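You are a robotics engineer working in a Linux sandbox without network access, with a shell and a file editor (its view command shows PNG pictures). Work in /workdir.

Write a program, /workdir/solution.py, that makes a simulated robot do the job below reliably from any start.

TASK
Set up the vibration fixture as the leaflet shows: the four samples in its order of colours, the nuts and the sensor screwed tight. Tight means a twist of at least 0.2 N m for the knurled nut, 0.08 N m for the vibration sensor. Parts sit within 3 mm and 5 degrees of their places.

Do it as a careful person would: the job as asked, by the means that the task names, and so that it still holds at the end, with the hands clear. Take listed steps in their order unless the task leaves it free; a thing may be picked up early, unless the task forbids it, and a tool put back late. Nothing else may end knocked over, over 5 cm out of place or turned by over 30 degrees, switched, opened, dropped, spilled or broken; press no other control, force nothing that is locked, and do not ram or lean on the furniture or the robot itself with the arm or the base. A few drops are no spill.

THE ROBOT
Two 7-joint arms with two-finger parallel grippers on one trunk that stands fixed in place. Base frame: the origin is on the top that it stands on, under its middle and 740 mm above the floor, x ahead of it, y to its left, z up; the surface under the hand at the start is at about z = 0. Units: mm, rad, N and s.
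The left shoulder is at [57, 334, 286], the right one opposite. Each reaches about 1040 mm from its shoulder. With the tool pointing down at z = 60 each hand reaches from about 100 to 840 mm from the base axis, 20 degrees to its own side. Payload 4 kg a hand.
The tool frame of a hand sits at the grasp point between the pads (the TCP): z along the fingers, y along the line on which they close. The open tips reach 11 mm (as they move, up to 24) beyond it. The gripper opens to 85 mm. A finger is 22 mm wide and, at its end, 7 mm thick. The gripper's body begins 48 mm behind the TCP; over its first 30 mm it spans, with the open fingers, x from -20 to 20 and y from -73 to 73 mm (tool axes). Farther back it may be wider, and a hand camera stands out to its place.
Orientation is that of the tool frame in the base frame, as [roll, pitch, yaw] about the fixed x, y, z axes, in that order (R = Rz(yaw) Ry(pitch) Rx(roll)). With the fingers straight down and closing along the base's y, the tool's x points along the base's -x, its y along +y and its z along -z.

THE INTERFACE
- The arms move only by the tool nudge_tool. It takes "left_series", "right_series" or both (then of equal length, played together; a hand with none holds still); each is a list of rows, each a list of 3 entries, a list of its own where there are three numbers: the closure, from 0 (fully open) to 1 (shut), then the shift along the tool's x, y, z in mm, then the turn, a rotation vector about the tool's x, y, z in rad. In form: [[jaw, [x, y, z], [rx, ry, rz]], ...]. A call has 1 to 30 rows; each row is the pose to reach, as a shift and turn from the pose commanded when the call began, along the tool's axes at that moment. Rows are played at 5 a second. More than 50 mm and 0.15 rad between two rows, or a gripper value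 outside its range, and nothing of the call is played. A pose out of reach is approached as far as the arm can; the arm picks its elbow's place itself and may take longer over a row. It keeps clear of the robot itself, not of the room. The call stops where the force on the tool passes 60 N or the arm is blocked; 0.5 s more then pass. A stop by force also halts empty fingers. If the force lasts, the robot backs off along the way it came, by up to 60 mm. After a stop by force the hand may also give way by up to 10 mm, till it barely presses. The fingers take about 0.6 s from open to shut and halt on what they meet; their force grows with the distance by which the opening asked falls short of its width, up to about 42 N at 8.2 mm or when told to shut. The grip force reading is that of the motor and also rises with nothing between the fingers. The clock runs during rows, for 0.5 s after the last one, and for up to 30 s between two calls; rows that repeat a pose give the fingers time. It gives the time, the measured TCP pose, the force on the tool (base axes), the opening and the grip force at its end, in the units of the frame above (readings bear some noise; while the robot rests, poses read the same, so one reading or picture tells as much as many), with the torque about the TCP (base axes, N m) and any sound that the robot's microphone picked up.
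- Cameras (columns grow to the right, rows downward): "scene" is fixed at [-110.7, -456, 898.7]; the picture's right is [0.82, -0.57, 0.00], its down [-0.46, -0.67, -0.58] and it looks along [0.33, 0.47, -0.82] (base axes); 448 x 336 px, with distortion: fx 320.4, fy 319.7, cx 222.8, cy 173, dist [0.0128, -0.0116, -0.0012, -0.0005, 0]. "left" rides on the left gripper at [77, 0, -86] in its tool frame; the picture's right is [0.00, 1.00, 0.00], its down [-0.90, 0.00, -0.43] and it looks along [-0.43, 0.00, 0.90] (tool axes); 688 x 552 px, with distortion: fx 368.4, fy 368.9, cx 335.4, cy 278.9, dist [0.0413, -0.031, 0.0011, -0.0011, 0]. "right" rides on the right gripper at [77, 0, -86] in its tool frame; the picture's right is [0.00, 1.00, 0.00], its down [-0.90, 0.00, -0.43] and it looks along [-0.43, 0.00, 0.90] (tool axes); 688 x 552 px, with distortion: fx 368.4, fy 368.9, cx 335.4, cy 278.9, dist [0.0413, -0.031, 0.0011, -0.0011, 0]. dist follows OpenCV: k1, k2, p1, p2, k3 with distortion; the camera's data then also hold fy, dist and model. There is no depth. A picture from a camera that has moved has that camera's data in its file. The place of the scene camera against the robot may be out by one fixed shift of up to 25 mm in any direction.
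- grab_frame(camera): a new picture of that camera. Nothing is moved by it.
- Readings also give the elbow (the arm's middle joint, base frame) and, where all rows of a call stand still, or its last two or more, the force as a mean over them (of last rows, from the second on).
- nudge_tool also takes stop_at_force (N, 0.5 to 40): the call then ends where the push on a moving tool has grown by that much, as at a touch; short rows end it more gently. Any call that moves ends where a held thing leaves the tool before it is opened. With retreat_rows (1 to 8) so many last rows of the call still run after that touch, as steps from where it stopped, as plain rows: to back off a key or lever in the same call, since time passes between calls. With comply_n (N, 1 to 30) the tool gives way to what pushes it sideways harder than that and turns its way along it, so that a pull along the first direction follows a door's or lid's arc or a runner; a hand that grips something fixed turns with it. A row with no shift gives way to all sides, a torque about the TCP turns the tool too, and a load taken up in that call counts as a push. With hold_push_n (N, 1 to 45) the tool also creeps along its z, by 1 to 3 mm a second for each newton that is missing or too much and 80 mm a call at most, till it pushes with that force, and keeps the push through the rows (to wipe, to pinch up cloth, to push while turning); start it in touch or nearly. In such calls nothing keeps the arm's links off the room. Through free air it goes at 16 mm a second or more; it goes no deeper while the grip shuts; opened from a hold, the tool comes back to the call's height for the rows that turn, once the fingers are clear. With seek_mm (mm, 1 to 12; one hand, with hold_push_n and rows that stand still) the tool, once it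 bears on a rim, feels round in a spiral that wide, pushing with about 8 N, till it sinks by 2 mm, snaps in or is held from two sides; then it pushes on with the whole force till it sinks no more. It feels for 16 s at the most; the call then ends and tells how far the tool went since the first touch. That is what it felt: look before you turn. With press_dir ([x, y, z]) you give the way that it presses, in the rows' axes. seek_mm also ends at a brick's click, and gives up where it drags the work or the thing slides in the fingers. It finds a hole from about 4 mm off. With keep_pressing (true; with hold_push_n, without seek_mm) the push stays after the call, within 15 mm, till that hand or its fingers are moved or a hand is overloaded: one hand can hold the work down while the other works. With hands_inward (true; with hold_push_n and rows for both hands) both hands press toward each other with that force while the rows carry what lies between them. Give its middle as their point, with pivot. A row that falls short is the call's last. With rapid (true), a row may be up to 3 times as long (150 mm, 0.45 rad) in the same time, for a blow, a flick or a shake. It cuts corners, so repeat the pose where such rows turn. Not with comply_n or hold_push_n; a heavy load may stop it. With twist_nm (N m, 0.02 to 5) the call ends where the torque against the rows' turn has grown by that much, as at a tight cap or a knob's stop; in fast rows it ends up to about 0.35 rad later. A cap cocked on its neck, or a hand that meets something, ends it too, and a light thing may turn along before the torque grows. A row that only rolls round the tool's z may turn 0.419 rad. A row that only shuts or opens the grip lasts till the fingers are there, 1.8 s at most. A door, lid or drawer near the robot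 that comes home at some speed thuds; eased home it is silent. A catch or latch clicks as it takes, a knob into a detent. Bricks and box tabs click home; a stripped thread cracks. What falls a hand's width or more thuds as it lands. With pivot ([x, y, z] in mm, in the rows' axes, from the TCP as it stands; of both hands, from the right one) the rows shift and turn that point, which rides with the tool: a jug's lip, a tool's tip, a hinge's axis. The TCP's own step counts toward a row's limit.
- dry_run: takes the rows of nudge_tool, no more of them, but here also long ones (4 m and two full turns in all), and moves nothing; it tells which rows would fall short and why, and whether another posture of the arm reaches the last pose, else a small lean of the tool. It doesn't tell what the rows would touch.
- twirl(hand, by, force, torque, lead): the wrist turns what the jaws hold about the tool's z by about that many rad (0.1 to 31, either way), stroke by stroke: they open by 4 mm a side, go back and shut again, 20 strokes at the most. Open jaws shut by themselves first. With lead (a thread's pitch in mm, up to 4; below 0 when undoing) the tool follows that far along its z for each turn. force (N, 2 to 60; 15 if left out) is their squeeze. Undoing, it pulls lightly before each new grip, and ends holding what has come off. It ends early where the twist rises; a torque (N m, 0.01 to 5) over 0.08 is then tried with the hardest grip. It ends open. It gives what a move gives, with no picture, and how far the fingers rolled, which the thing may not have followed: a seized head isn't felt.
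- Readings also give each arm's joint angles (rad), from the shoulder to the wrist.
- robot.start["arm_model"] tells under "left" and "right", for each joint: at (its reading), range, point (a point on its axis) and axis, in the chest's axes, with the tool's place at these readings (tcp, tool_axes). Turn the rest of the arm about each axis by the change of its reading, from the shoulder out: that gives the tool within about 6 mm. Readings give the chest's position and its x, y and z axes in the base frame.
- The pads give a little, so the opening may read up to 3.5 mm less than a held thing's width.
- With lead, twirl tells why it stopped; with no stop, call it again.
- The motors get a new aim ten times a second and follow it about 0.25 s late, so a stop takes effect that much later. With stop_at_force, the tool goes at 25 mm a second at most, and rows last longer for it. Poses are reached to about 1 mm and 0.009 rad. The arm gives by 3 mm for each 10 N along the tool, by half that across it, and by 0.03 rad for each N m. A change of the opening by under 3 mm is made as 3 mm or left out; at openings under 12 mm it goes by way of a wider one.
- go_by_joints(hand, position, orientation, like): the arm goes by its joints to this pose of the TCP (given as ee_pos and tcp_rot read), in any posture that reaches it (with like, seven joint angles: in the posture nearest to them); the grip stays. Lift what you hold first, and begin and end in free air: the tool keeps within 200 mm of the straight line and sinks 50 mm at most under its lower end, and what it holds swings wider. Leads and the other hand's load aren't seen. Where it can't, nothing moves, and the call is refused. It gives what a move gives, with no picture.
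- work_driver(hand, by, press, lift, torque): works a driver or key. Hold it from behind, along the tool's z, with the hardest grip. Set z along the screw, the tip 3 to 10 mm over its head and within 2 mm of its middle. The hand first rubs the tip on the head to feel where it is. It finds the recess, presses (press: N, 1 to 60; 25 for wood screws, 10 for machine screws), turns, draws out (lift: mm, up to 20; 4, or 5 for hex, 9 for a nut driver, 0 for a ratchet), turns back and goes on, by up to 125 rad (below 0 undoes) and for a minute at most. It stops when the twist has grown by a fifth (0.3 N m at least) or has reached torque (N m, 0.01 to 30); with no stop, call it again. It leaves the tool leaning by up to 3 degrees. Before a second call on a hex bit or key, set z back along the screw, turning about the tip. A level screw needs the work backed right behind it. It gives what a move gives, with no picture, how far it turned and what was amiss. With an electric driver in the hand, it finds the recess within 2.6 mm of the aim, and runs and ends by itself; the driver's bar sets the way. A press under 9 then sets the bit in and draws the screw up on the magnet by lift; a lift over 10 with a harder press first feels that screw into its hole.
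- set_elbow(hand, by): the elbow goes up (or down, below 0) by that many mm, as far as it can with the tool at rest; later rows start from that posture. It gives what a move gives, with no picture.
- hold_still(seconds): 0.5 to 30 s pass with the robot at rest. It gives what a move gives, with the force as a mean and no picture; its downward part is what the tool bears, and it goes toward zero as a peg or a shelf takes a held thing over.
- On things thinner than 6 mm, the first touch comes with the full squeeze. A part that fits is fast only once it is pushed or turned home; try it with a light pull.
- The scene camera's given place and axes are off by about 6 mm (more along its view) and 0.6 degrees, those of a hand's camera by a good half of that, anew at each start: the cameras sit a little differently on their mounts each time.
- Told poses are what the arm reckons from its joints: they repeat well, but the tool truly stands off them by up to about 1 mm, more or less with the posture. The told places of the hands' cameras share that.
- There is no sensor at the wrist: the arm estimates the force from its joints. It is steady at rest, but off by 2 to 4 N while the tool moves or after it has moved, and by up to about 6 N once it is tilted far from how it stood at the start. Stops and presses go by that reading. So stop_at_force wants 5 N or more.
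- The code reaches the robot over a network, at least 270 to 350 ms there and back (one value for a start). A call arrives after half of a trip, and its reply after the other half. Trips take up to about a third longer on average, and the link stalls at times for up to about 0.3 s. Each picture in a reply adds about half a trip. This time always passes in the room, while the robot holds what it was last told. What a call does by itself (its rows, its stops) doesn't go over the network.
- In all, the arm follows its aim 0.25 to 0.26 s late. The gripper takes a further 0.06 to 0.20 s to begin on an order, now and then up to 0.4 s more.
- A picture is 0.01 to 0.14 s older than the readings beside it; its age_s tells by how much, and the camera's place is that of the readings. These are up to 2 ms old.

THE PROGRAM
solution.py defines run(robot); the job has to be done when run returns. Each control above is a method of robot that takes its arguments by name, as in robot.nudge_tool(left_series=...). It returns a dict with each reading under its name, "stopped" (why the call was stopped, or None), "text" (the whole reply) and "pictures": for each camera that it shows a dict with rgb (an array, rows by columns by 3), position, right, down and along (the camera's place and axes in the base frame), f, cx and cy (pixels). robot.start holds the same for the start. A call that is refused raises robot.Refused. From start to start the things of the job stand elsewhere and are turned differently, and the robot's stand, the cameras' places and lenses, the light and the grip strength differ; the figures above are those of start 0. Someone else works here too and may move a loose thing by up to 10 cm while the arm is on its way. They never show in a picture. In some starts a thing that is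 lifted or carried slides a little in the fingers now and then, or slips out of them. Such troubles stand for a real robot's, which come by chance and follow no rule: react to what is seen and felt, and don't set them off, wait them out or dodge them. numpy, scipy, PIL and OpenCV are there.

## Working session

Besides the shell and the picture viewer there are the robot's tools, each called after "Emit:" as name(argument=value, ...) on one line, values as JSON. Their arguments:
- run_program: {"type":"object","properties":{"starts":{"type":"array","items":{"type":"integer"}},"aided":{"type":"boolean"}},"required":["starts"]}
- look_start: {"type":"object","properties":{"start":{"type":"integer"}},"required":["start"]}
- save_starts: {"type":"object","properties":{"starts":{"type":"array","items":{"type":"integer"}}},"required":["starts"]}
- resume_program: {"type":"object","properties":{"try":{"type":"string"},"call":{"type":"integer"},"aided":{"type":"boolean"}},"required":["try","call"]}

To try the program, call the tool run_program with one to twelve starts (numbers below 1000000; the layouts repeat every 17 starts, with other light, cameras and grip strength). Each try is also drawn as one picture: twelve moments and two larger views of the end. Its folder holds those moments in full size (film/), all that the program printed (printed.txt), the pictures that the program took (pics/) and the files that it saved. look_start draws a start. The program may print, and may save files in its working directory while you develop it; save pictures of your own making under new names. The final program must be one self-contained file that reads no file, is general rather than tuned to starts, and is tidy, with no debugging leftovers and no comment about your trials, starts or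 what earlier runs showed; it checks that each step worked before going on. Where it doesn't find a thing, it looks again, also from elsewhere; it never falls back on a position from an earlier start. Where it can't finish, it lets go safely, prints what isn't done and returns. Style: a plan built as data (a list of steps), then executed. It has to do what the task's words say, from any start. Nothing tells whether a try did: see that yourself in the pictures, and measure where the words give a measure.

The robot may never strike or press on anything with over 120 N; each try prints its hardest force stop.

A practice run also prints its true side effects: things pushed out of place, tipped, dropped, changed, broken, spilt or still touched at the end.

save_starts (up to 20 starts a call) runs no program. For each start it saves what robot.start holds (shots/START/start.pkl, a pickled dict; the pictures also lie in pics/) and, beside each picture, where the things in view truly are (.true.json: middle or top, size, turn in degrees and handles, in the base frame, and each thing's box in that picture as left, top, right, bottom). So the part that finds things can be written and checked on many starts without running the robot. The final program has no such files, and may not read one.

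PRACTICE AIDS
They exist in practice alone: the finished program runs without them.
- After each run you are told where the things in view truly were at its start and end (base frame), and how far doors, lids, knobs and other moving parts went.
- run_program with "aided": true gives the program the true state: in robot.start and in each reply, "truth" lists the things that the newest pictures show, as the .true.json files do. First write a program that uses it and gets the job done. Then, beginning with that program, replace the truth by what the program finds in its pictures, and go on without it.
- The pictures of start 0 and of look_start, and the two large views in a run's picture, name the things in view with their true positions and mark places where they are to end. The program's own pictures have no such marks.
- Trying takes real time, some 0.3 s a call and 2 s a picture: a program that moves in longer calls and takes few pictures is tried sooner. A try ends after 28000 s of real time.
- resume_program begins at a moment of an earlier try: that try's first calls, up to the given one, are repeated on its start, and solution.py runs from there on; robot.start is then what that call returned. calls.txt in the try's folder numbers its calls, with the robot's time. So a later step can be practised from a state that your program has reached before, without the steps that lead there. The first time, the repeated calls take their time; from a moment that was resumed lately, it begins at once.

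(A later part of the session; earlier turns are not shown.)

```bash
cd /workdir; wc -l dev/src/*.py dev/*.py; cat dev/build.sh; cat dev/src/a_geometry.py dev/src/b_body.py
```

```text
   171 dev/src/a_geometry.py
   121 dev/src/b_body.py
   147 dev/src/c_shapes.py
   320 dev/src/d_vision.py
   233 dev/src/e_arm.py
   134 dev/src/f_parts.py
   246 dev/src/g_cell.py
   266 dev/src/h_handling.py
   281 dev/src/i_job.py
    29 dev/base.py
    45 dev/cal0.py
     6 dev/ed.py
    19 dev/ev_plan.py
    16 dev/ev_spot.py
    26 dev/g0.py
    90 dev/hooks.py
   113 dev/lib.py
    16 dev/mont.py
     3 dev/resume.py
     3 dev/sf.py
    13 dev/sf2.py
    15 dev/t.py
     5 dev/t2.py
    10 dev/tab.py
    15 dev/x_steps.py
    16 dev/x_survey.py
  2359 total
#!/bin/bash
# usage: build.sh [extra files]
cd /workdir; cat dev/src/*.py "$@" > solution.py; python3 -c "import ast;ast.parse(open('solution.py').read())" && wc -l solution.py
"""Sets up the vibration fixture as its leaflet shows.

The hand cameras are calibrated on the hole pattern of the base plate, the parts are found by
fitting their shapes to the pictures, and the job is a list of steps (see `plan`) that are
carried out and checked one by one. Units: mm, rad, N. Poses are 4 x 4 matrices.
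"""
import itertools
from collections import namedtuple
from contextlib import suppress
from dataclasses import dataclass, field
from functools import cached_property, partial

import cv2
import numpy as np
from numpy.linalg import inv, norm
from scipy.optimize import least_squares
from scipy.spatial import ConvexHull
from scipy.spatial.transform import Rotation

PI = np.pi
RANDOM = np.random.default_rng(0)


class Trouble(Exception):
    """Something did not work out; the step that met it may be tried again."""


class NoWay(Trouble):
    """An arm can't get to a pose."""


# ---------------------------------------------------------------------------------------------
# Geometry
# ---------------------------------------------------------------------------------------------

def frame(position=(0, 0, 0), turn=(0, 0, 0)):
    """Pose, or stack of poses, from a position and a rotation vector."""
    position, turn = np.broadcast_arrays(np.asarray(position, float), np.asarray(turn, float))
    pose = np.tile(np.eye(4), position.shape[:-1] + (1, 1))
    pose[..., :3, :3] = Rotation.from_rotvec(np.array(turn)).as_matrix()
    pose[..., :3, 3] = position
    return pose


def shift(x=0, y=0, z=0):
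    return frame((x, y, z))


def about(x=0, y=0, z=0):
    return frame(turn=(x, y, z))


def apply(pose, points):
    """Points (n, 3) carried by a pose or by each of a stack of poses."""
    return np.asarray(points) @ np.swapaxes(pose[..., :3, :3], -1, -2) + pose[..., None, :3, 3]


def origin(pose):
    return pose[..., :3, 3]


def turn_of(pose):
    return Rotation.from_matrix(pose[..., :3, :3]).as_rotvec()


def heading(pose):
    return np.arctan2(pose[1, 0], pose[0, 0])


def wrap(angle):
    return (angle + PI) % (2 * PI) - PI


def gap(first, second):
    """Distance and angle between two poses."""
    between = inv(first) @ second
    return norm(origin(between)), norm(turn_of(between))


def moved_to(pose, position):
    return shift(*(position - origin(pose))) @ pose


def pointing_down(yaw=0, pitch=0, roll=0):
    """Tool orientation. At yaw 0 the camera is on the robot's side and looks ahead;
    a positive pitch swings the fingers away from the camera's side."""
    return about(z=yaw) @ about(y=-pitch) @ about(x=roll) @ about(y=PI)


def station(tool, near_yaw=0.0):
    """A tool pose as x, y, z, the turn about the vertical and two components of the lean from it."""
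    axis = np.cross(tool[:3, 2], (0, 0, 1))
    lean = axis / max(norm(axis), 1e-9) * np.arccos(np.clip(-tool[2, 2], -1, 1))
    yaw = heading(frame(turn=-lean) @ tool @ about(y=PI))
    return np.r_[origin(tool), near_yaw + wrap(yaw - near_yaw), lean[:2]]


def through(stations, step=30.0, turn_step=0.12):
    """Evenly spaced tool poses from the first station (left out) through the others."""
    points = []
    for start, end in zip(stations, stations[1:]):
        way = end - start
        count = int(np.ceil(max(norm(way[:3]) / step, (abs(way[3]) + norm(way[4:])) / turn_step, 1e-6)))
        points += [start + way * row / count for row in range(1, count + 1)]
    points = np.array(points)
    return (frame(points[:, :3], np.c_[points[:, 4:], np.zeros(len(points))])
            @ frame(turn=points[:, 3:4] * (0, 0, 1)) @ about(y=PI))


def glide(start, *goals, step=30.0):
    """Tool poses along straight lines from the start through the goals."""
    stations = [station(start)]
    for goal in goals:
        stations.append(station(goal, stations[-1][3]))
    return through(stations, step)


Box = namedtuple("Box", "pose half radius", defaults=(0.0,))
Box.__doc__ = "An obstacle: a box with these half sizes, grown all round by a radius."


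def box(low, high, radius=0.0):
    low, high = np.array(low, float), np.array(high, float)
    return Box(frame((low + high) / 2), (high - low) / 2, radius)


def rod(start, end, radius):
    start, end = np.array(start, float), np.array(end, float)
    turn = Rotation.align_vectors([end - start], [(0, 0, 1)])[0].as_rotvec()
    return Box(frame((start + end) / 2, turn), np.array((0, 0, norm(end - start) / 2)), radius)


def placed(pose, boxes):
    return [Box(pose @ one.pose, one.half, one.radius) for one in boxes]


def clearance(centres, radii, boxes, enough=60.0):
    """Least distance, up to `enough`, from each set of balls (..., n, 3) to the boxes."""
    sets = centres.reshape(-1, *centres.shape[-2:])
    least = np.full(len(sets), enough)
    columns = np.ascontiguousarray(sets.transpose(2, 0, 1), np.float32)
    low, high = (columns - radii).min(2).T, (columns + radii).max(2).T
    for one in boxes:
        axes, middle = one.pose[:3, :3], origin(one.pose)
        reach = np.abs(axes) @ one.half + one.radius + least[:, None]
        near = ((low < middle + reach) & (high > middle - reach)).all(1)
        if near.any():
            local = np.tensordot(axes.T.astype(np.float32), columns[:, near], 1)
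            out = np.abs(local - (middle @ axes)[:, None, None]) - one.half[:, None, None]
            distance = np.sqrt((np.maximum(out, 0) ** 2).sum(0)) + np.minimum(out.max(0), 0)
            least[near] = np.minimum(least[near], (distance - radii).min(1) - one.radius)
    return least.reshape(centres.shape[:-2])


def hidden(eye, points, boxes, margin=0.0):
    """Which of the points have a box between them and the eye, or lie in one."""
    found = np.zeros(len(points), bool)
    rays = np.ascontiguousarray((points - eye).T)
    directions = rays / (np.sqrt((rays ** 2).sum(0)) + 1e-9)
    for one in boxes:
        half, towards = one.half + one.radius + margin, origin(one.pose) - eye
        slack = towards @ towards - half @ half
        near = np.flatnonzero(towards @ directions > (np.sqrt(slack) if slack > 0 else -np.inf))
        if len(near):
            middle, way = towards @ one.pose[:3, :3], one.pose[:3, :3].T @ rays[:, near] + 1e-9
            low, high = (middle - half)[:, None] / way, (middle + half)[:, None] / way
            enter, leave = np.minimum(low, high).max(0), np.maximum(low, high).min(0)
            found[near] |= (enter < leave) & (enter < 1) & (leave > 0)
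    return found


# ---------------------------------------------------------------------------------------------
# The robot's body
# ---------------------------------------------------------------------------------------------

SIDE = {"left": 1, "right": -1}
UPPER_ARM, FOREARM, WRIST_TO_TCP = 421.0, 314.0, 310.0
JOINT_LIMIT = np.array((3.054, 2.199, 3.054, 2.531, 3.054, 2.042, 3.054))
SWIVELS = np.radians(np.arange(-75, 76, 15))
FULL_OPENING = 85.0
CAMERA_AT = np.array((77.0, 0.0, -86.0))

MAST = [Box(shift(z=10), np.array((0, 0, 15.0)), 48), box((-85, -15, 92), (70, 15, 106), 14),
        rod((6, 0, 100), (-158, 0, 718), 22), rod((-150, 0, 790), (-90, 0, 810), 70)]


def shoulder(side):
    return np.array((60.0, 330.0 * SIDE[side], 286.0))


def column(side):
    """The fixed foot of an arm, and the shoulder that turns on it."""
    x, y, z = shoulder(side)
    return [rod((x, y, 0), (x, y, z), 47), box((x - 62, y - 30, 0), (x, y + 30, 120)),
            rod((x, y, z - 45), (x, y, z), 62)]


def tip_reach(opening):
    """How far the finger tips stand out beyond the TCP."""
    return np.sqrt(57.15 ** 2 - (opening / 2 - 4.9) ** 2) - 32.6


def finger_boxes(opening):
    """The gripper as the hand camera sees it, in the tool frame."""
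    tip, inner = tip_reach(opening), opening / 2
    one = [box((-11.7, inner - 0.3, tip - 38), (11.7, inner + 8, tip - 1.5)),
           box((-9, inner + 5, tip - 40), (9, inner + 15, tip - 8)),
           box((-14, inner + 2, tip - 58), (14, inner + 26, tip - 38)),
           box((-20, inner - 2, -80), (20, inner + 24, tip - 50)),
           box((-14, inner + 16, -90), (14, 78, tip - 48))]
    return one + placed(about(z=PI), one) + [box((-38, -42, -140), (38, 42, -74))]


def hand_balls(opening):
    """Centres and radii of balls that fill the hand up to the wrist, in the tool frame."""
    tip, inner = tip_reach(opening), opening / 2
    half = [(x, inner + 3.5, tip - back, 3.5) for x in (-7.5, -2.5, 2.5, 7.5) for back in (3.5, 9, 17, 26, 35)]
    half += [(x, inner + 8, tip - back, 5) for x in (-3, 3) for back in (16, 24, 32)]
    half += [(0, inner + 13, tip - 47, 13), (0, inner + 17, tip - 62, 16), (0, 55, -72, 19), (0, 25, -68, 20),
             (55, 22, -155, 25)]
    balls = half + [(x, -y, z, radius) for x, y, z, radius in half]
    balls += [(82, 0, -98, 22), (58, 0, -115, 20), (0, 0, -WRIST_TO_TCP, 52)]
    balls += [(0, 0, z, 40) for z in (-105, -140, -180, -220, -265)]
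    balls = np.array(balls, float)
    return balls[:, :3], balls[:, 3]


def euler_zyz(turns, sign):
    """The angles of three joints (roll, bend, roll) for these rotations, with the bend's sign given."""
    return (np.arctan2(sign * turns[..., 1, 2], sign * turns[..., 0, 2]),
            sign * np.arccos(np.clip(turns[..., 2, 2], -1, 1)),
            np.arctan2(sign * turns[..., 2, 1], -sign * turns[..., 2, 0]))


def postures(side, tools):
    """Joint angles (n, swivels, 7) and elbows for n tool poses, with the elbow up; and the wrists."""
    wrist = origin(tools) - WRIST_TO_TCP * tools[:, :3, 2]
    reach = wrist - shoulder(side)
    length = norm(reach, axis=1, keepdims=True)
    along = reach / length
    length = np.clip(length, UPPER_ARM - FOREARM + 1, UPPER_ARM + FOREARM - 1)
    across = np.cross(along, (0, 0, 1.0))
    across /= norm(across, axis=1, keepdims=True) + 1e-9
    foot = (UPPER_ARM ** 2 - FOREARM ** 2 + length ** 2) / (2 * length)
    out = np.cos(SWIVELS)[:, None] * np.cross(across, along)[:, None] + np.sin(SWIVELS)[:, None] * across[:, None]
    upper = ((foot * along)[:, None] + np.sqrt(UPPER_ARM ** 2 - foot ** 2)[:, None] * out) / UPPER_ARM
    lower = ((length * along)[:, None] - UPPER_ARM * upper) / FOREARM
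    hinge = np.cross(upper, lower)
    hinge /= norm(hinge, axis=-1, keepdims=True)
    upper_axes = np.stack((np.cross(hinge, upper), hinge, upper), -1)
    lower_axes = np.stack((np.cross(hinge, lower), hinge, lower), -1)
    in_wrist = np.swapaxes(lower_axes, -1, -2) @ (tools[:, None, :3, :3] * (-1, -1, 1))
    ahead, aside = (upper[..., :2] * along[:, None, :2]).sum(-1), (upper * across[:, None]).sum(-1)
    first = euler_zyz(upper_axes, np.where(ahead > -0.5 * np.abs(aside), 1, -1))
    last = euler_zyz(in_wrist, np.where(in_wrist[..., 0, 2] > -0.6 * np.abs(in_wrist[..., 1, 2]), 1, -1))
    bend = np.arccos(np.clip((upper * lower).sum(-1), -1, 1))
    sign = SIDE[side]
    joints = np.stack((*first, bend, *last), -1) * (-sign, 1, sign, 1, sign, 1, sign)
    return joints, shoulder(side) + UPPER_ARM * upper, wrist


def rated_postures(side, tools, robot, room):
    """The strain of each posture for each tool pose (inf if it can't be taken), and the postures.
    The arm picks its elbow's place with no regard to the room, so all likely places must clear it."""
    joints, elbow, wrist = postures(side, tools)
    share = np.linspace(0, 1, 6)[:, None]
    upper = shoulder(side) + share[1:] * (elbow - shoulder(side))[..., None, :]
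    lower = elbow[..., None, :] + share[1:] * (wrist[:, None] - elbow)[..., None, :]
    links = np.concatenate((upper, lower), -2)
    free = np.minimum(clearance(links, 48.0, robot), clearance(links[:, 2:-2:2], 60.0, room).min(1, keepdims=True))
    spare = (JOINT_LIMIT - np.abs(joints)) / (1, 1, 1, 0.3, 1, 0.6, 1.5)
    lean = joints[:, len(SWIVELS) // 2, 1:2]
    bearing = np.abs(np.arctan2(*(wrist - shoulder(side)).T[1::-1]))[:, None]
    shortfalls = (8 * (np.maximum(0.6 - spare, 0) ** 2).sum(-1), 0.6 * SWIVELS ** 2, (1 - free / 60) ** 2,
                  6 * (0.4 - joints[..., 5]).clip(0, 0.4), 6 * (0.7 - joints[..., 3]).clip(0),
                  10 * (0.25 - lean).clip(0), 3 * (bearing - 1.7).clip(0))
    barred = ((spare.min(-1) < 0.08) | (free < 0) | (joints[..., 3] < 0.3) | (elbow[..., 2] < 380)
              | (lean < -0.1) | (bearing > 2.4))
    return np.where(barred, np.inf, sum(shortfalls)), joints


def strain_along(strain, joints, first_roll):
    """The least strain with which the arm follows a way without its last joint passing its stop.
    Each pose that it can't take counts 1000; the last one counts much, as the arm is to work there."""
    neighbours = np.abs(SWIVELS - SWIVELS[:, None]) < 0.3
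    total, roll = np.zeros(len(SWIVELS)), np.full(len(SWIVELS), first_roll)
    for cost, next_roll in zip(np.where(np.isinf(strain), 1000, strain), joints[..., 6]):
        total = cost + np.where(neighbours & (np.abs(next_roll[:, None] - roll) < 4.5), total, np.inf).min(1)
        roll = next_roll
    return (total + 12 * (cost - cost.min()).clip(max=10)).min()
```

```bash
cd /workdir; cat dev/src/c_shapes.py; cat dev/src/e_arm.py
```

```text
# ---------------------------------------------------------------------------------------------
# The shapes of the things
# ---------------------------------------------------------------------------------------------

class Solid:
    """A convex piece of a thing, and the material that it looks like (None if that can't be relied on)."""

    def __init__(self, points, look):
        self.points, self.look = np.array(points, float), look
        self.hull = ConvexHull(self.points)
        self.planes = np.unique(self.hull.equations.round(6), axis=0)

    def depth(self, points):
        return -(points @ self.planes[:, :3].T + self.planes[:, 3]).max(1)

    def hides(self, eye, points):
        start = self.planes[:, :3] @ eye + self.planes[:, 3] + 0.1
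        rate = (points - eye) @ self.planes[:, :3].T + 1e-12
        crossing = -start / rate
        enter = np.where(rate < 0, crossing, 0).max(1)
        return enter < np.where(rate > 0, crossing, 1).min(1).clip(max=1)

    def coloured(self, pose, eye):
        """The corners of the faces that show the material. Bright metal mirrors the table,
        save for the faces that mirror what is above."""
        points = apply(pose, self.points)
        if self.look != "steel":
            return points
        normals, ray = self.hull.equations[:, :3] @ pose[:3, :3].T, points.mean(0) - eye
        facing = normals @ ray
        return points[np.unique(self.hull.simplices[(facing < 0) & (ray[2] > 2 * facing * normals[:, 2])])]

    def edges(self, spacing):
        """Rows of: a point on an edge, the edge's direction, and the normals of its two faces."""
        rows = []
        for face, (corners, neighbours) in enumerate(zip(self.hull.simplices, self.hull.neighbors)):
            for opposite, other in enumerate(neighbours):
                first, second = self.hull.equations[[face, other], :3]
                if other > face and first @ second < 0.9999:
                    start, end = self.points[np.delete(corners, opposite)]
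                    count = max(1, round(norm(end - start) / spacing))
                    rows += [np.r_[start + (end - start) * (k + 0.5) / count, (end - start) / norm(end - start),
                                   first, second] for k in range(count)]
        return np.array(rows)


def cuboid(low, high, look):
    return Solid(list(itertools.product(*zip(low, high))), look)


def turned(profile, look, sides=32, at=np.eye(4)):
    """A round or many-sided piece about z, from pairs of corner radius and height."""
    angles = (np.arange(sides) + 0.5) * 2 * PI / sides
    return Solid(apply(at, [(r * np.cos(a), r * np.sin(a), z) for r, z in profile for a in angles]), look)


class Shape:
    """A thing made of convex pieces. Holes are rims (x, y, z, radius, +1 on top or -1 below)."""

    def __init__(self, solids, holes=(), spacing=2.5):
        self.solids = solids
        angles = np.arange(20) * PI / 10
        circle = np.c_[np.cos(angles), np.sin(angles), 0 * angles]
        self.rims = [((x, y, z) + radius * circle, np.array((0, 0, facing))) for x, y, z, radius, facing in holes]
        self.boxes = [box(solid.points.min(0), solid.points.max(0)) for solid in solids]
        self.corners = np.vstack([solid.points for solid in solids])
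        self.radius = norm(self.corners, axis=1).max()
        edges = []
        for solid in solids:
            rows = solid.edges(spacing)
            for other in solids:
                if other is not solid:
                    rows = rows[other.depth(rows[:, :3]) < -0.05]
            edges.append(rows)
        for rim, facing in self.rims:
            edges.append(np.c_[rim, np.roll(circle, 5, 0), 0 * rim + facing, 0 * rim])
        self.edges = np.vstack(edges)
        cells = (self.edges[:, :3] // 7).astype(int)
        self.skin = self.edges[np.unique(cells, axis=0, return_index=True)[1], :3]

    def outline(self, eye):
        """Points and directions of the edges that show from the eye, in the shape's own frame."""
        points, directions, first, second = np.hsplit(self.edges, 4)
        faces = [((eye - points) * normal).sum(1) > 0 for normal in (first, second)]
        shown = (faces[0] != faces[1]) | (faces[0] & ((first * second).sum(1) < 0.85))
        points, directions = points[shown], directions[shown]
        free = ~np.any([solid.hides(eye, points) for solid in self.solids], axis=0)
        return points[free], directions[free]


STUD_U, STUD_V, STUD_TOP = 32.0, 96.0, 54.0
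VEES = (63.0, 21.0, -21.0, -63.0)
PLATE_TOP = 18.0
BLOCK_AT, SLOT_AT = (-86.0, 45.0), (-90.0, -50.0)
STUDS = [(u, v) for u in (STUD_U, -STUD_U) for v in (STUD_V, -STUD_V)]
PLATE_DOTS = np.array([(u, v, 0.0) for u in (0, -58) for v in range(-100, 101, 25)])
LENGTHWISE = about(y=PI / 2)


def plate_shape():
    """Its origin is on the top face between the studs; x points to the back, y to the left."""
    (block_u, block_v), (slot_u, slot_v) = BLOCK_AT, SLOT_AT
    stud = ((4, 0), (4, STUD_TOP - 1.5), (3.2, STUD_TOP))
    return Shape([cuboid((-106, -120, -PLATE_TOP), (56, 120, 0), "grey"),
                  cuboid((slot_u - 4.8, slot_v - 28.7, 0), (slot_u + 4.8, slot_v + 28.7, 15), "black")]
                 + [turned(stud, "grey", 16, shift(u, v)) for u, v in STUDS]
                 + [turned(((3, 0), (3, 12)), "grey", 16, shift(block_u, block_v + v)) for v in (-14, 14)],
                 [(u, v, 0, 1.7, 1) for u, v, _ in PLATE_DOTS])


def saddle_shape():
    marks = (108, *VEES, -108)
    solids = [cuboid((-108, -11, -10), (108, 11, 0), "black")]
    for high, low in zip(marks, marks[1:]):
        top = (low + 10 * (low > -108), high - 10 * (high < 108))
        solids.append(Solid([(x, y, z) for y in (-11, 11) for z, span in ((0, (low, high)), (10, top)) for x in span],
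                            "black"))
    return Shape(solids, [(x, 0, 10 * up, 4.4, up) for x in (-STUD_V, STUD_V) for up in (1, -1)], 3.0)


def sample_shape(colour):
    return Shape([turned(((14.6, -13.5), (14.6, 13.5)), colour, 8, LENGTHWISE)]
                 + [turned(((9, 13.5 * end), (9, 45 * end)), "grey", at=LENGTHWISE) for end in (1, -1)]
                 + [turned(((7.5, 45 * end), (4, 57 * end)), colour, at=LENGTHWISE) for end in (1, -1)])


PLATE, SADDLE = plate_shape(), saddle_shape()
BAR = Shape([cuboid((-108, -11, -6), (108, 11, 6), "gold")],
            [(x, 0, 6 * up, 4.4, up) for x in (-STUD_V, STUD_V) for up in (1, -1)], 3.0)
NUT = Shape([turned(((12.9, -2.6), (12.2, 7.5)), "steel"), turned(((7.5, -7.5), (7.5, -2.6)), None, 16)],
            [(0, 0, 7.5 * up, 4.0, up) for up in (1, -1)], 2.0)
BLOCK = Shape([cuboid((-23, -12, -10), (23, 12, 10), "blue"), turned(((2.5, 10), (2.5, 17)), None, 16)],
              [(x, 0, 10 * up, 3.3, up) for x in (-14, 14) for up in (1, -1)], 2.0)
SENSOR = Shape([turned(((11, -13), (11, -4)), "steel", 6), turned(((9, -4), (9, 12.5)), "steel"),
                turned(((3, 12.5), (3, 19.5)), "gold", 16)], [(0, 0, -13, 3.0, -1)], 1.5)
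TAG = Shape([cuboid((-25, -1.5, -22.5), (25, 1.5, 22.5), "yellow")], spacing=2.0)
HOLDER = Shape([cuboid((-34, -18, -30.5), (34, 18, -22.5), None), cuboid((-28.7, -4.8, -22.5), (28.7, 4.8, -7.5), None)])
TAG_IN_HOLDER = Shape([cuboid((-25, -1.5, -7.5), (25, 1.5, 22.5), "yellow"), *HOLDER.solids])

# The leaflet's origin is the middle of its lower edge; x points away from the reader.
LEANING = about(y=PI / 6)
LEAFLET = Shape([Solid(apply(LEANING, list(itertools.product((0, 2), (-210, 210), (0, 306)))), "white")], spacing=8.0)
LEAFLET_STAND = placed(LEANING, [box((0, -210, 0), (4, 210, 306), 2)]) + [
    box((0, -210, 0), (195, 210, 3)), box((80, -210, 0), (190, 210, 130)), box((140, -210, 0), (170, 210, 240))]
PANEL_AT, PANEL_SCALE = (-102.0, 60.0), 0.42


# ---------------------------------------------------------------------------------------------
# Moving the arms
# ---------------------------------------------------------------------------------------------

SIGHT_LINE = np.array((-np.sin(0.28), 0, np.cos(0.28)))
HIGH = 410.0


class Arm:
    """One arm with its gripper and camera."""

    def __init__(self, cell, side):
        self.cell, self.side = cell, side
        self.closure = 0.0
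        self.mount, self.table_colour = np.eye(4), None
        self.load = self.grip = self.hold = None
        self.aim = self.tool
        self.rest = shift(290, 720 * SIDE[side], HIGH) @ pointing_down(2.0 * SIDE[side])

    def read(self, name):
        return np.array(self.cell.reading[f"{self.side}_{name}"])

    @property
    def tool(self):
        return frame(self.read("ee_pos"), Rotation.from_euler("xyz", self.read("tcp_rot")).as_rotvec())

    @property
    def opening(self):
        return float(self.read("grip_width"))

    @property
    def other(self):
        return self.cell.arms["right" if self.side == "left" else "left"]

    def links(self, at_rest=False):
        """The moving links as obstacles: as they stand, or as they would at rest."""
        tool = self.rest if at_rest else self.tool
        elbow = postures(self.side, tool[None])[1][0, len(SWIVELS) // 2] if at_rest else self.read("elbow")
        wrist, palm, tips = apply(tool, [(0, 0, -WRIST_TO_TCP), (0, 0, -120), (0, 0, -50)])
        return [rod(shoulder(self.side), elbow, 55), rod(elbow, wrist, 50), rod(wrist, palm, 50), rod(palm, tips, 90)]

    def robot_around(self, at_rest=True):
        """The parts of the robot that this arm's hand has to keep clear of."""
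        return MAST + column("left") + column("right") + self.other.links(at_rest)

    def postures(self, tools, at_rest=True):
        robot = MAST[2:] + column(self.other.side) + self.other.links(at_rest)
        return rated_postures(self.side, tools, robot, self.cell.walls())

    def strain(self, tools):
        return self.postures(tools)[0].min(1)

    def balls(self):
        """The hand and what it holds, as balls in the tool frame."""
        centres, radii = hand_balls(min(self.opening, FULL_OPENING))
        if self.load is None:
            return centres, radii
        points = apply(self.hold, self.load.shape.skin)
        return np.vstack((centres, points)), np.r_[radii, np.full(len(points), 3.0)]

    # Rows

    def rows(self, poses):
        relative = inv(self.aim) @ poses
        rows, previous = [], np.zeros(3)
        for offset, turn in zip(origin(relative), turn_of(relative)):
            other_way = turn * (1 - 2 * PI / max(norm(turn), 1e-9))
            previous = min(turn, other_way, key=lambda choice: norm(choice - previous))
            rows.append([self.closure, offset.tolist(), previous.tolist()])
        return {f"{self.side}_series": rows}

    def reaches(self, poses):
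        picked = np.unique(np.linspace(len(poses) - 1, 0, 30).round().astype(int))
        return "would fall short" not in self.cell.call("dry_run", **self.rows(poses[picked]))["text"]

    def play(self, poses, **options):
        """Plays the poses and tells whether a touch or a twist that was asked for has ended them.
        Rows count from the commanded pose, `aim`. The readings tell it only roughly, and only in free air."""
        for first in range(0, len(poses), 22):
            piece = poses[first:first + 22]
            reply = self.cell.call("nudge_tool", **self.rows(piece), **options)
            stopped, miss = reply["stopped"] or "", inv(piece[-1]) @ self.tool
            short = "out of reach" in reply["text"]
            trust = 1.0 if stopped or short else 0.0 if options else 0.3 if norm(origin(miss)) < 1.3 else 1.0
            self.aim = piece[-1] @ frame(trust * origin(miss), trust * turn_of(miss))
            if "asked" in stopped:
                return True
            if stopped:
                raise Trouble(f"the {self.side} arm {stopped}")
            if short and norm(origin(miss)) > 3:
                raise NoWay(f"the {self.side} arm fell short")
        return False

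    def line(self, *goals, step=30.0, **options):
        return self.play(glide(self.aim, *goals, step=step), **options)

    def skill(self, control, **arguments):
        reply = self.cell.call(control, hand=self.side, **arguments)
        self.aim = self.tool
        return reply

    def set_opening(self, opening):
        self.closure = float(np.clip(1 - opening / FULL_OPENING, 0, 1))
        self.cell.call("nudge_tool", **self.rows(np.array([self.aim] * 2)))

    def ease_elbow(self):
        """Raises the elbow if it has sunk to one side without need."""
        (strain,), _ = self.postures(self.tool[None], at_rest=False)
        wanted = postures(self.side, self.tool[None])[1][0, strain.argmin()]
        if np.isfinite(strain.min()) and wanted[2] > self.read("elbow")[2] + 30:
            with suppress(Trouble):
                self.skill("set_elbow", by=float(wanted[2] - self.read("elbow")[2]))

    def roll_to(self, tools):
        """How far the last joint has to turn for each of these poses."""
        return np.abs(postures(self.side, tools)[0][:, len(SWIVELS) // 2, 6] - self.read("joint angles")[6])

    # Routes

    def route_choices(self, goal):
        """Lists of stations to the goal: direct, over the top, and then by random detours."""
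        start = station(self.tool)
        short = station(goal, start[3])
        ends = [short, short - (0, 0, 0, np.copysign(2 * PI, short[3] - start[3]), 0, 0)]
        top = max(start[2], short[2])
        heights = [top] + [height for height in (150, 200, 270, 350, HIGH) if height > top + 20]

        def over(end, height, detour=None):
            rise, fall = np.r_[start[:2], height, start[3:]], np.r_[end[:2], height, end[3:]]
            middle = [] if detour is None else [np.r_[detour, height, (start[3:] + end[3:]) / 2]]
            return [start, rise, *middle, fall, end]

        yield [[start, end] for end in ends] + [over(end, height) for end in ends for height in heights]
        yield [over(end, height, (x, y)) for end in ends for height in heights[:4]
               for x, y in ((250, 0), (380, 0), (430, 250), (430, -250))]
        for spread in (1, 1, 2, 2, 3, 3):
            detours = []
            for end in ends * 20:
                shares = np.sort(RANDOM.random((2, 1)), axis=0)
                scatter = RANDOM.normal(0, spread, (2, 6)) * (70, 70, 50, 0.3, 0.12, 0.12) + (30, 0, 60, 0, 0, 0)
                detours.append([start, *(start + shares * (end - start) + scatter), end])
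            yield detours

    def routes(self, goal):
        """Clear ways to the goal, the easiest first."""
        centres, radii = self.balls()
        things = self.cell.obstacles() + self.robot_around(at_rest=False)
        ends = apply(np.array([self.tool, goal]), centres)
        room_wanted = min(20.0, clearance(ends, radii, things).min() - 2)
        height_wanted = min(60.0, (ends[..., 2] - radii).min() - 2)
        for choices in self.route_choices(goal):
            rated = []
            for stations in choices:
                poses = through(stations, 30.0 if self.load else 45.0)
                balls = apply(through(stations, 15.0), centres)
                if (balls[..., 2] - radii).min() < height_wanted:
                    continue
                strain = strain_along(*self.postures(poses, at_rest=False), self.read("joint angles")[6])
                if strain < 5000 and clearance(balls, radii, things).min() >= room_wanted:
                    rated.append((len(poses) + 2 * (strain % 1000) + 30 * (strain // 1000), poses))
            yield from (poses for _, poses in sorted(rated, key=lambda pair: pair[0])[:3])

    def follow_route(self, goal, onward):
        self.ease_elbow()
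        for poses in itertools.islice(self.routes(goal), 8):
            if self.reaches(np.concatenate((poses, glide(goal, *onward))) if onward else poses):
                self.play(poses)
                self.ease_elbow()
                return True
        return False

    def swing_to(self, goal):
        """Goes by the joints, high above everything, into the easiest posture for this pose."""
        (strain,), (joints,) = self.postures(goal[None], at_rest=False)
        self.skill("go_by_joints", position=origin(goal).tolist(), like=joints[strain.argmin()].tolist(),
                   orientation=Rotation.from_matrix(goal[:3, :3]).as_euler("xyz").tolist())

    def travel(self, goal, *onward):
        """Brings the tool to the goal, in a posture from which it reaches the onward poses too."""
        if goal is not self.rest:
            self.other.park()
            self.cell.working = self
        if self.follow_route(goal, onward):
            return
        if origin(self.tool)[2] < HIGH - 40:
            above = moved_to(pointing_down(station(self.tool)[3]), (450, 150 * SIDE[self.side], HIGH))
            if not any(self.follow_route(way, ()) for way in (shift(z=HIGH - origin(self.tool)[2]) @ self.tool, above)):
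                raise NoWay(f"the {self.side} hand finds no way up")
        self.swing_to(shift(470, 180 * SIDE[self.side], HIGH + 20) @ pointing_down(1.7 * SIDE[self.side]))
        if not self.follow_route(goal, onward):
            raise NoWay(f"the {self.side} hand finds no way to {origin(goal).round()}")

    def rise(self, height):
        """Straight up, as far as the arm can; gently at first, in case the hand is caught."""
        with suppress(NoWay):
            if origin(self.tool)[2] < min(height, 125) and self.line(shift(z=14) @ self.aim, step=5.0, stop_at_force=15):
                raise Trouble(f"the {self.side} hand is caught")
            if origin(self.tool)[2] < height:
                self.line(shift(z=height - origin(self.aim)[2]) @ self.aim, step=20.0)

    @property
    def parked(self):
        return gap(self.tool, self.rest)[0] < 20

    def park(self):
        if not self.parked:
            self.travel(self.rest)

    # Looking

    def view_choices(self, point, distance, along):
        """Tool poses from which the camera sees the point, best along the given line, and their costs."""
        turns = np.array([pointing_down(yaw, pitch, roll) for yaw in np.arange(12) * PI / 6
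                          for pitch in (-0.55, -0.28, 0, 0.3, 0.6) for roll in (-0.4, 0, 0.4)])
        sight = turns[:, :3, :3] @ SIGHT_LINE
        eyes = point - distance * sight
        tools = frame(eyes - turns[:, :3, :3] @ CAMERA_AT) @ turns
        centres, radii = self.balls()
        balls = apply(tools, centres)
        around = self.robot_around()
        cost = self.strain(tools) + 6 * (1 - sight @ along) + 3 * (1 + turns[:, 2, 2])
        cost += 0.3 * self.roll_to(tools)
        for corner in ((0, 0, 0), (25, 25, 0), (25, -25, 0), (-25, 25, 0), (-25, -25, 0)):
            cost += 2.0 * hidden(point + corner + (0, 0, 5), eyes, around + self.cell.screens())
        cost[clearance(balls, radii, around + self.cell.obstacles()) < 20] = np.inf
        cost[(balls[..., 2] - radii).min(1) < 45] = np.inf
        return tools, cost

    def look(self):
        picture = self.cell.call("grab_frame", camera=self.side)["pictures"][self.side]
        return View(picture, self, self.tool, self.opening, self.robot_around(at_rest=False) + self.links()[:2])
```

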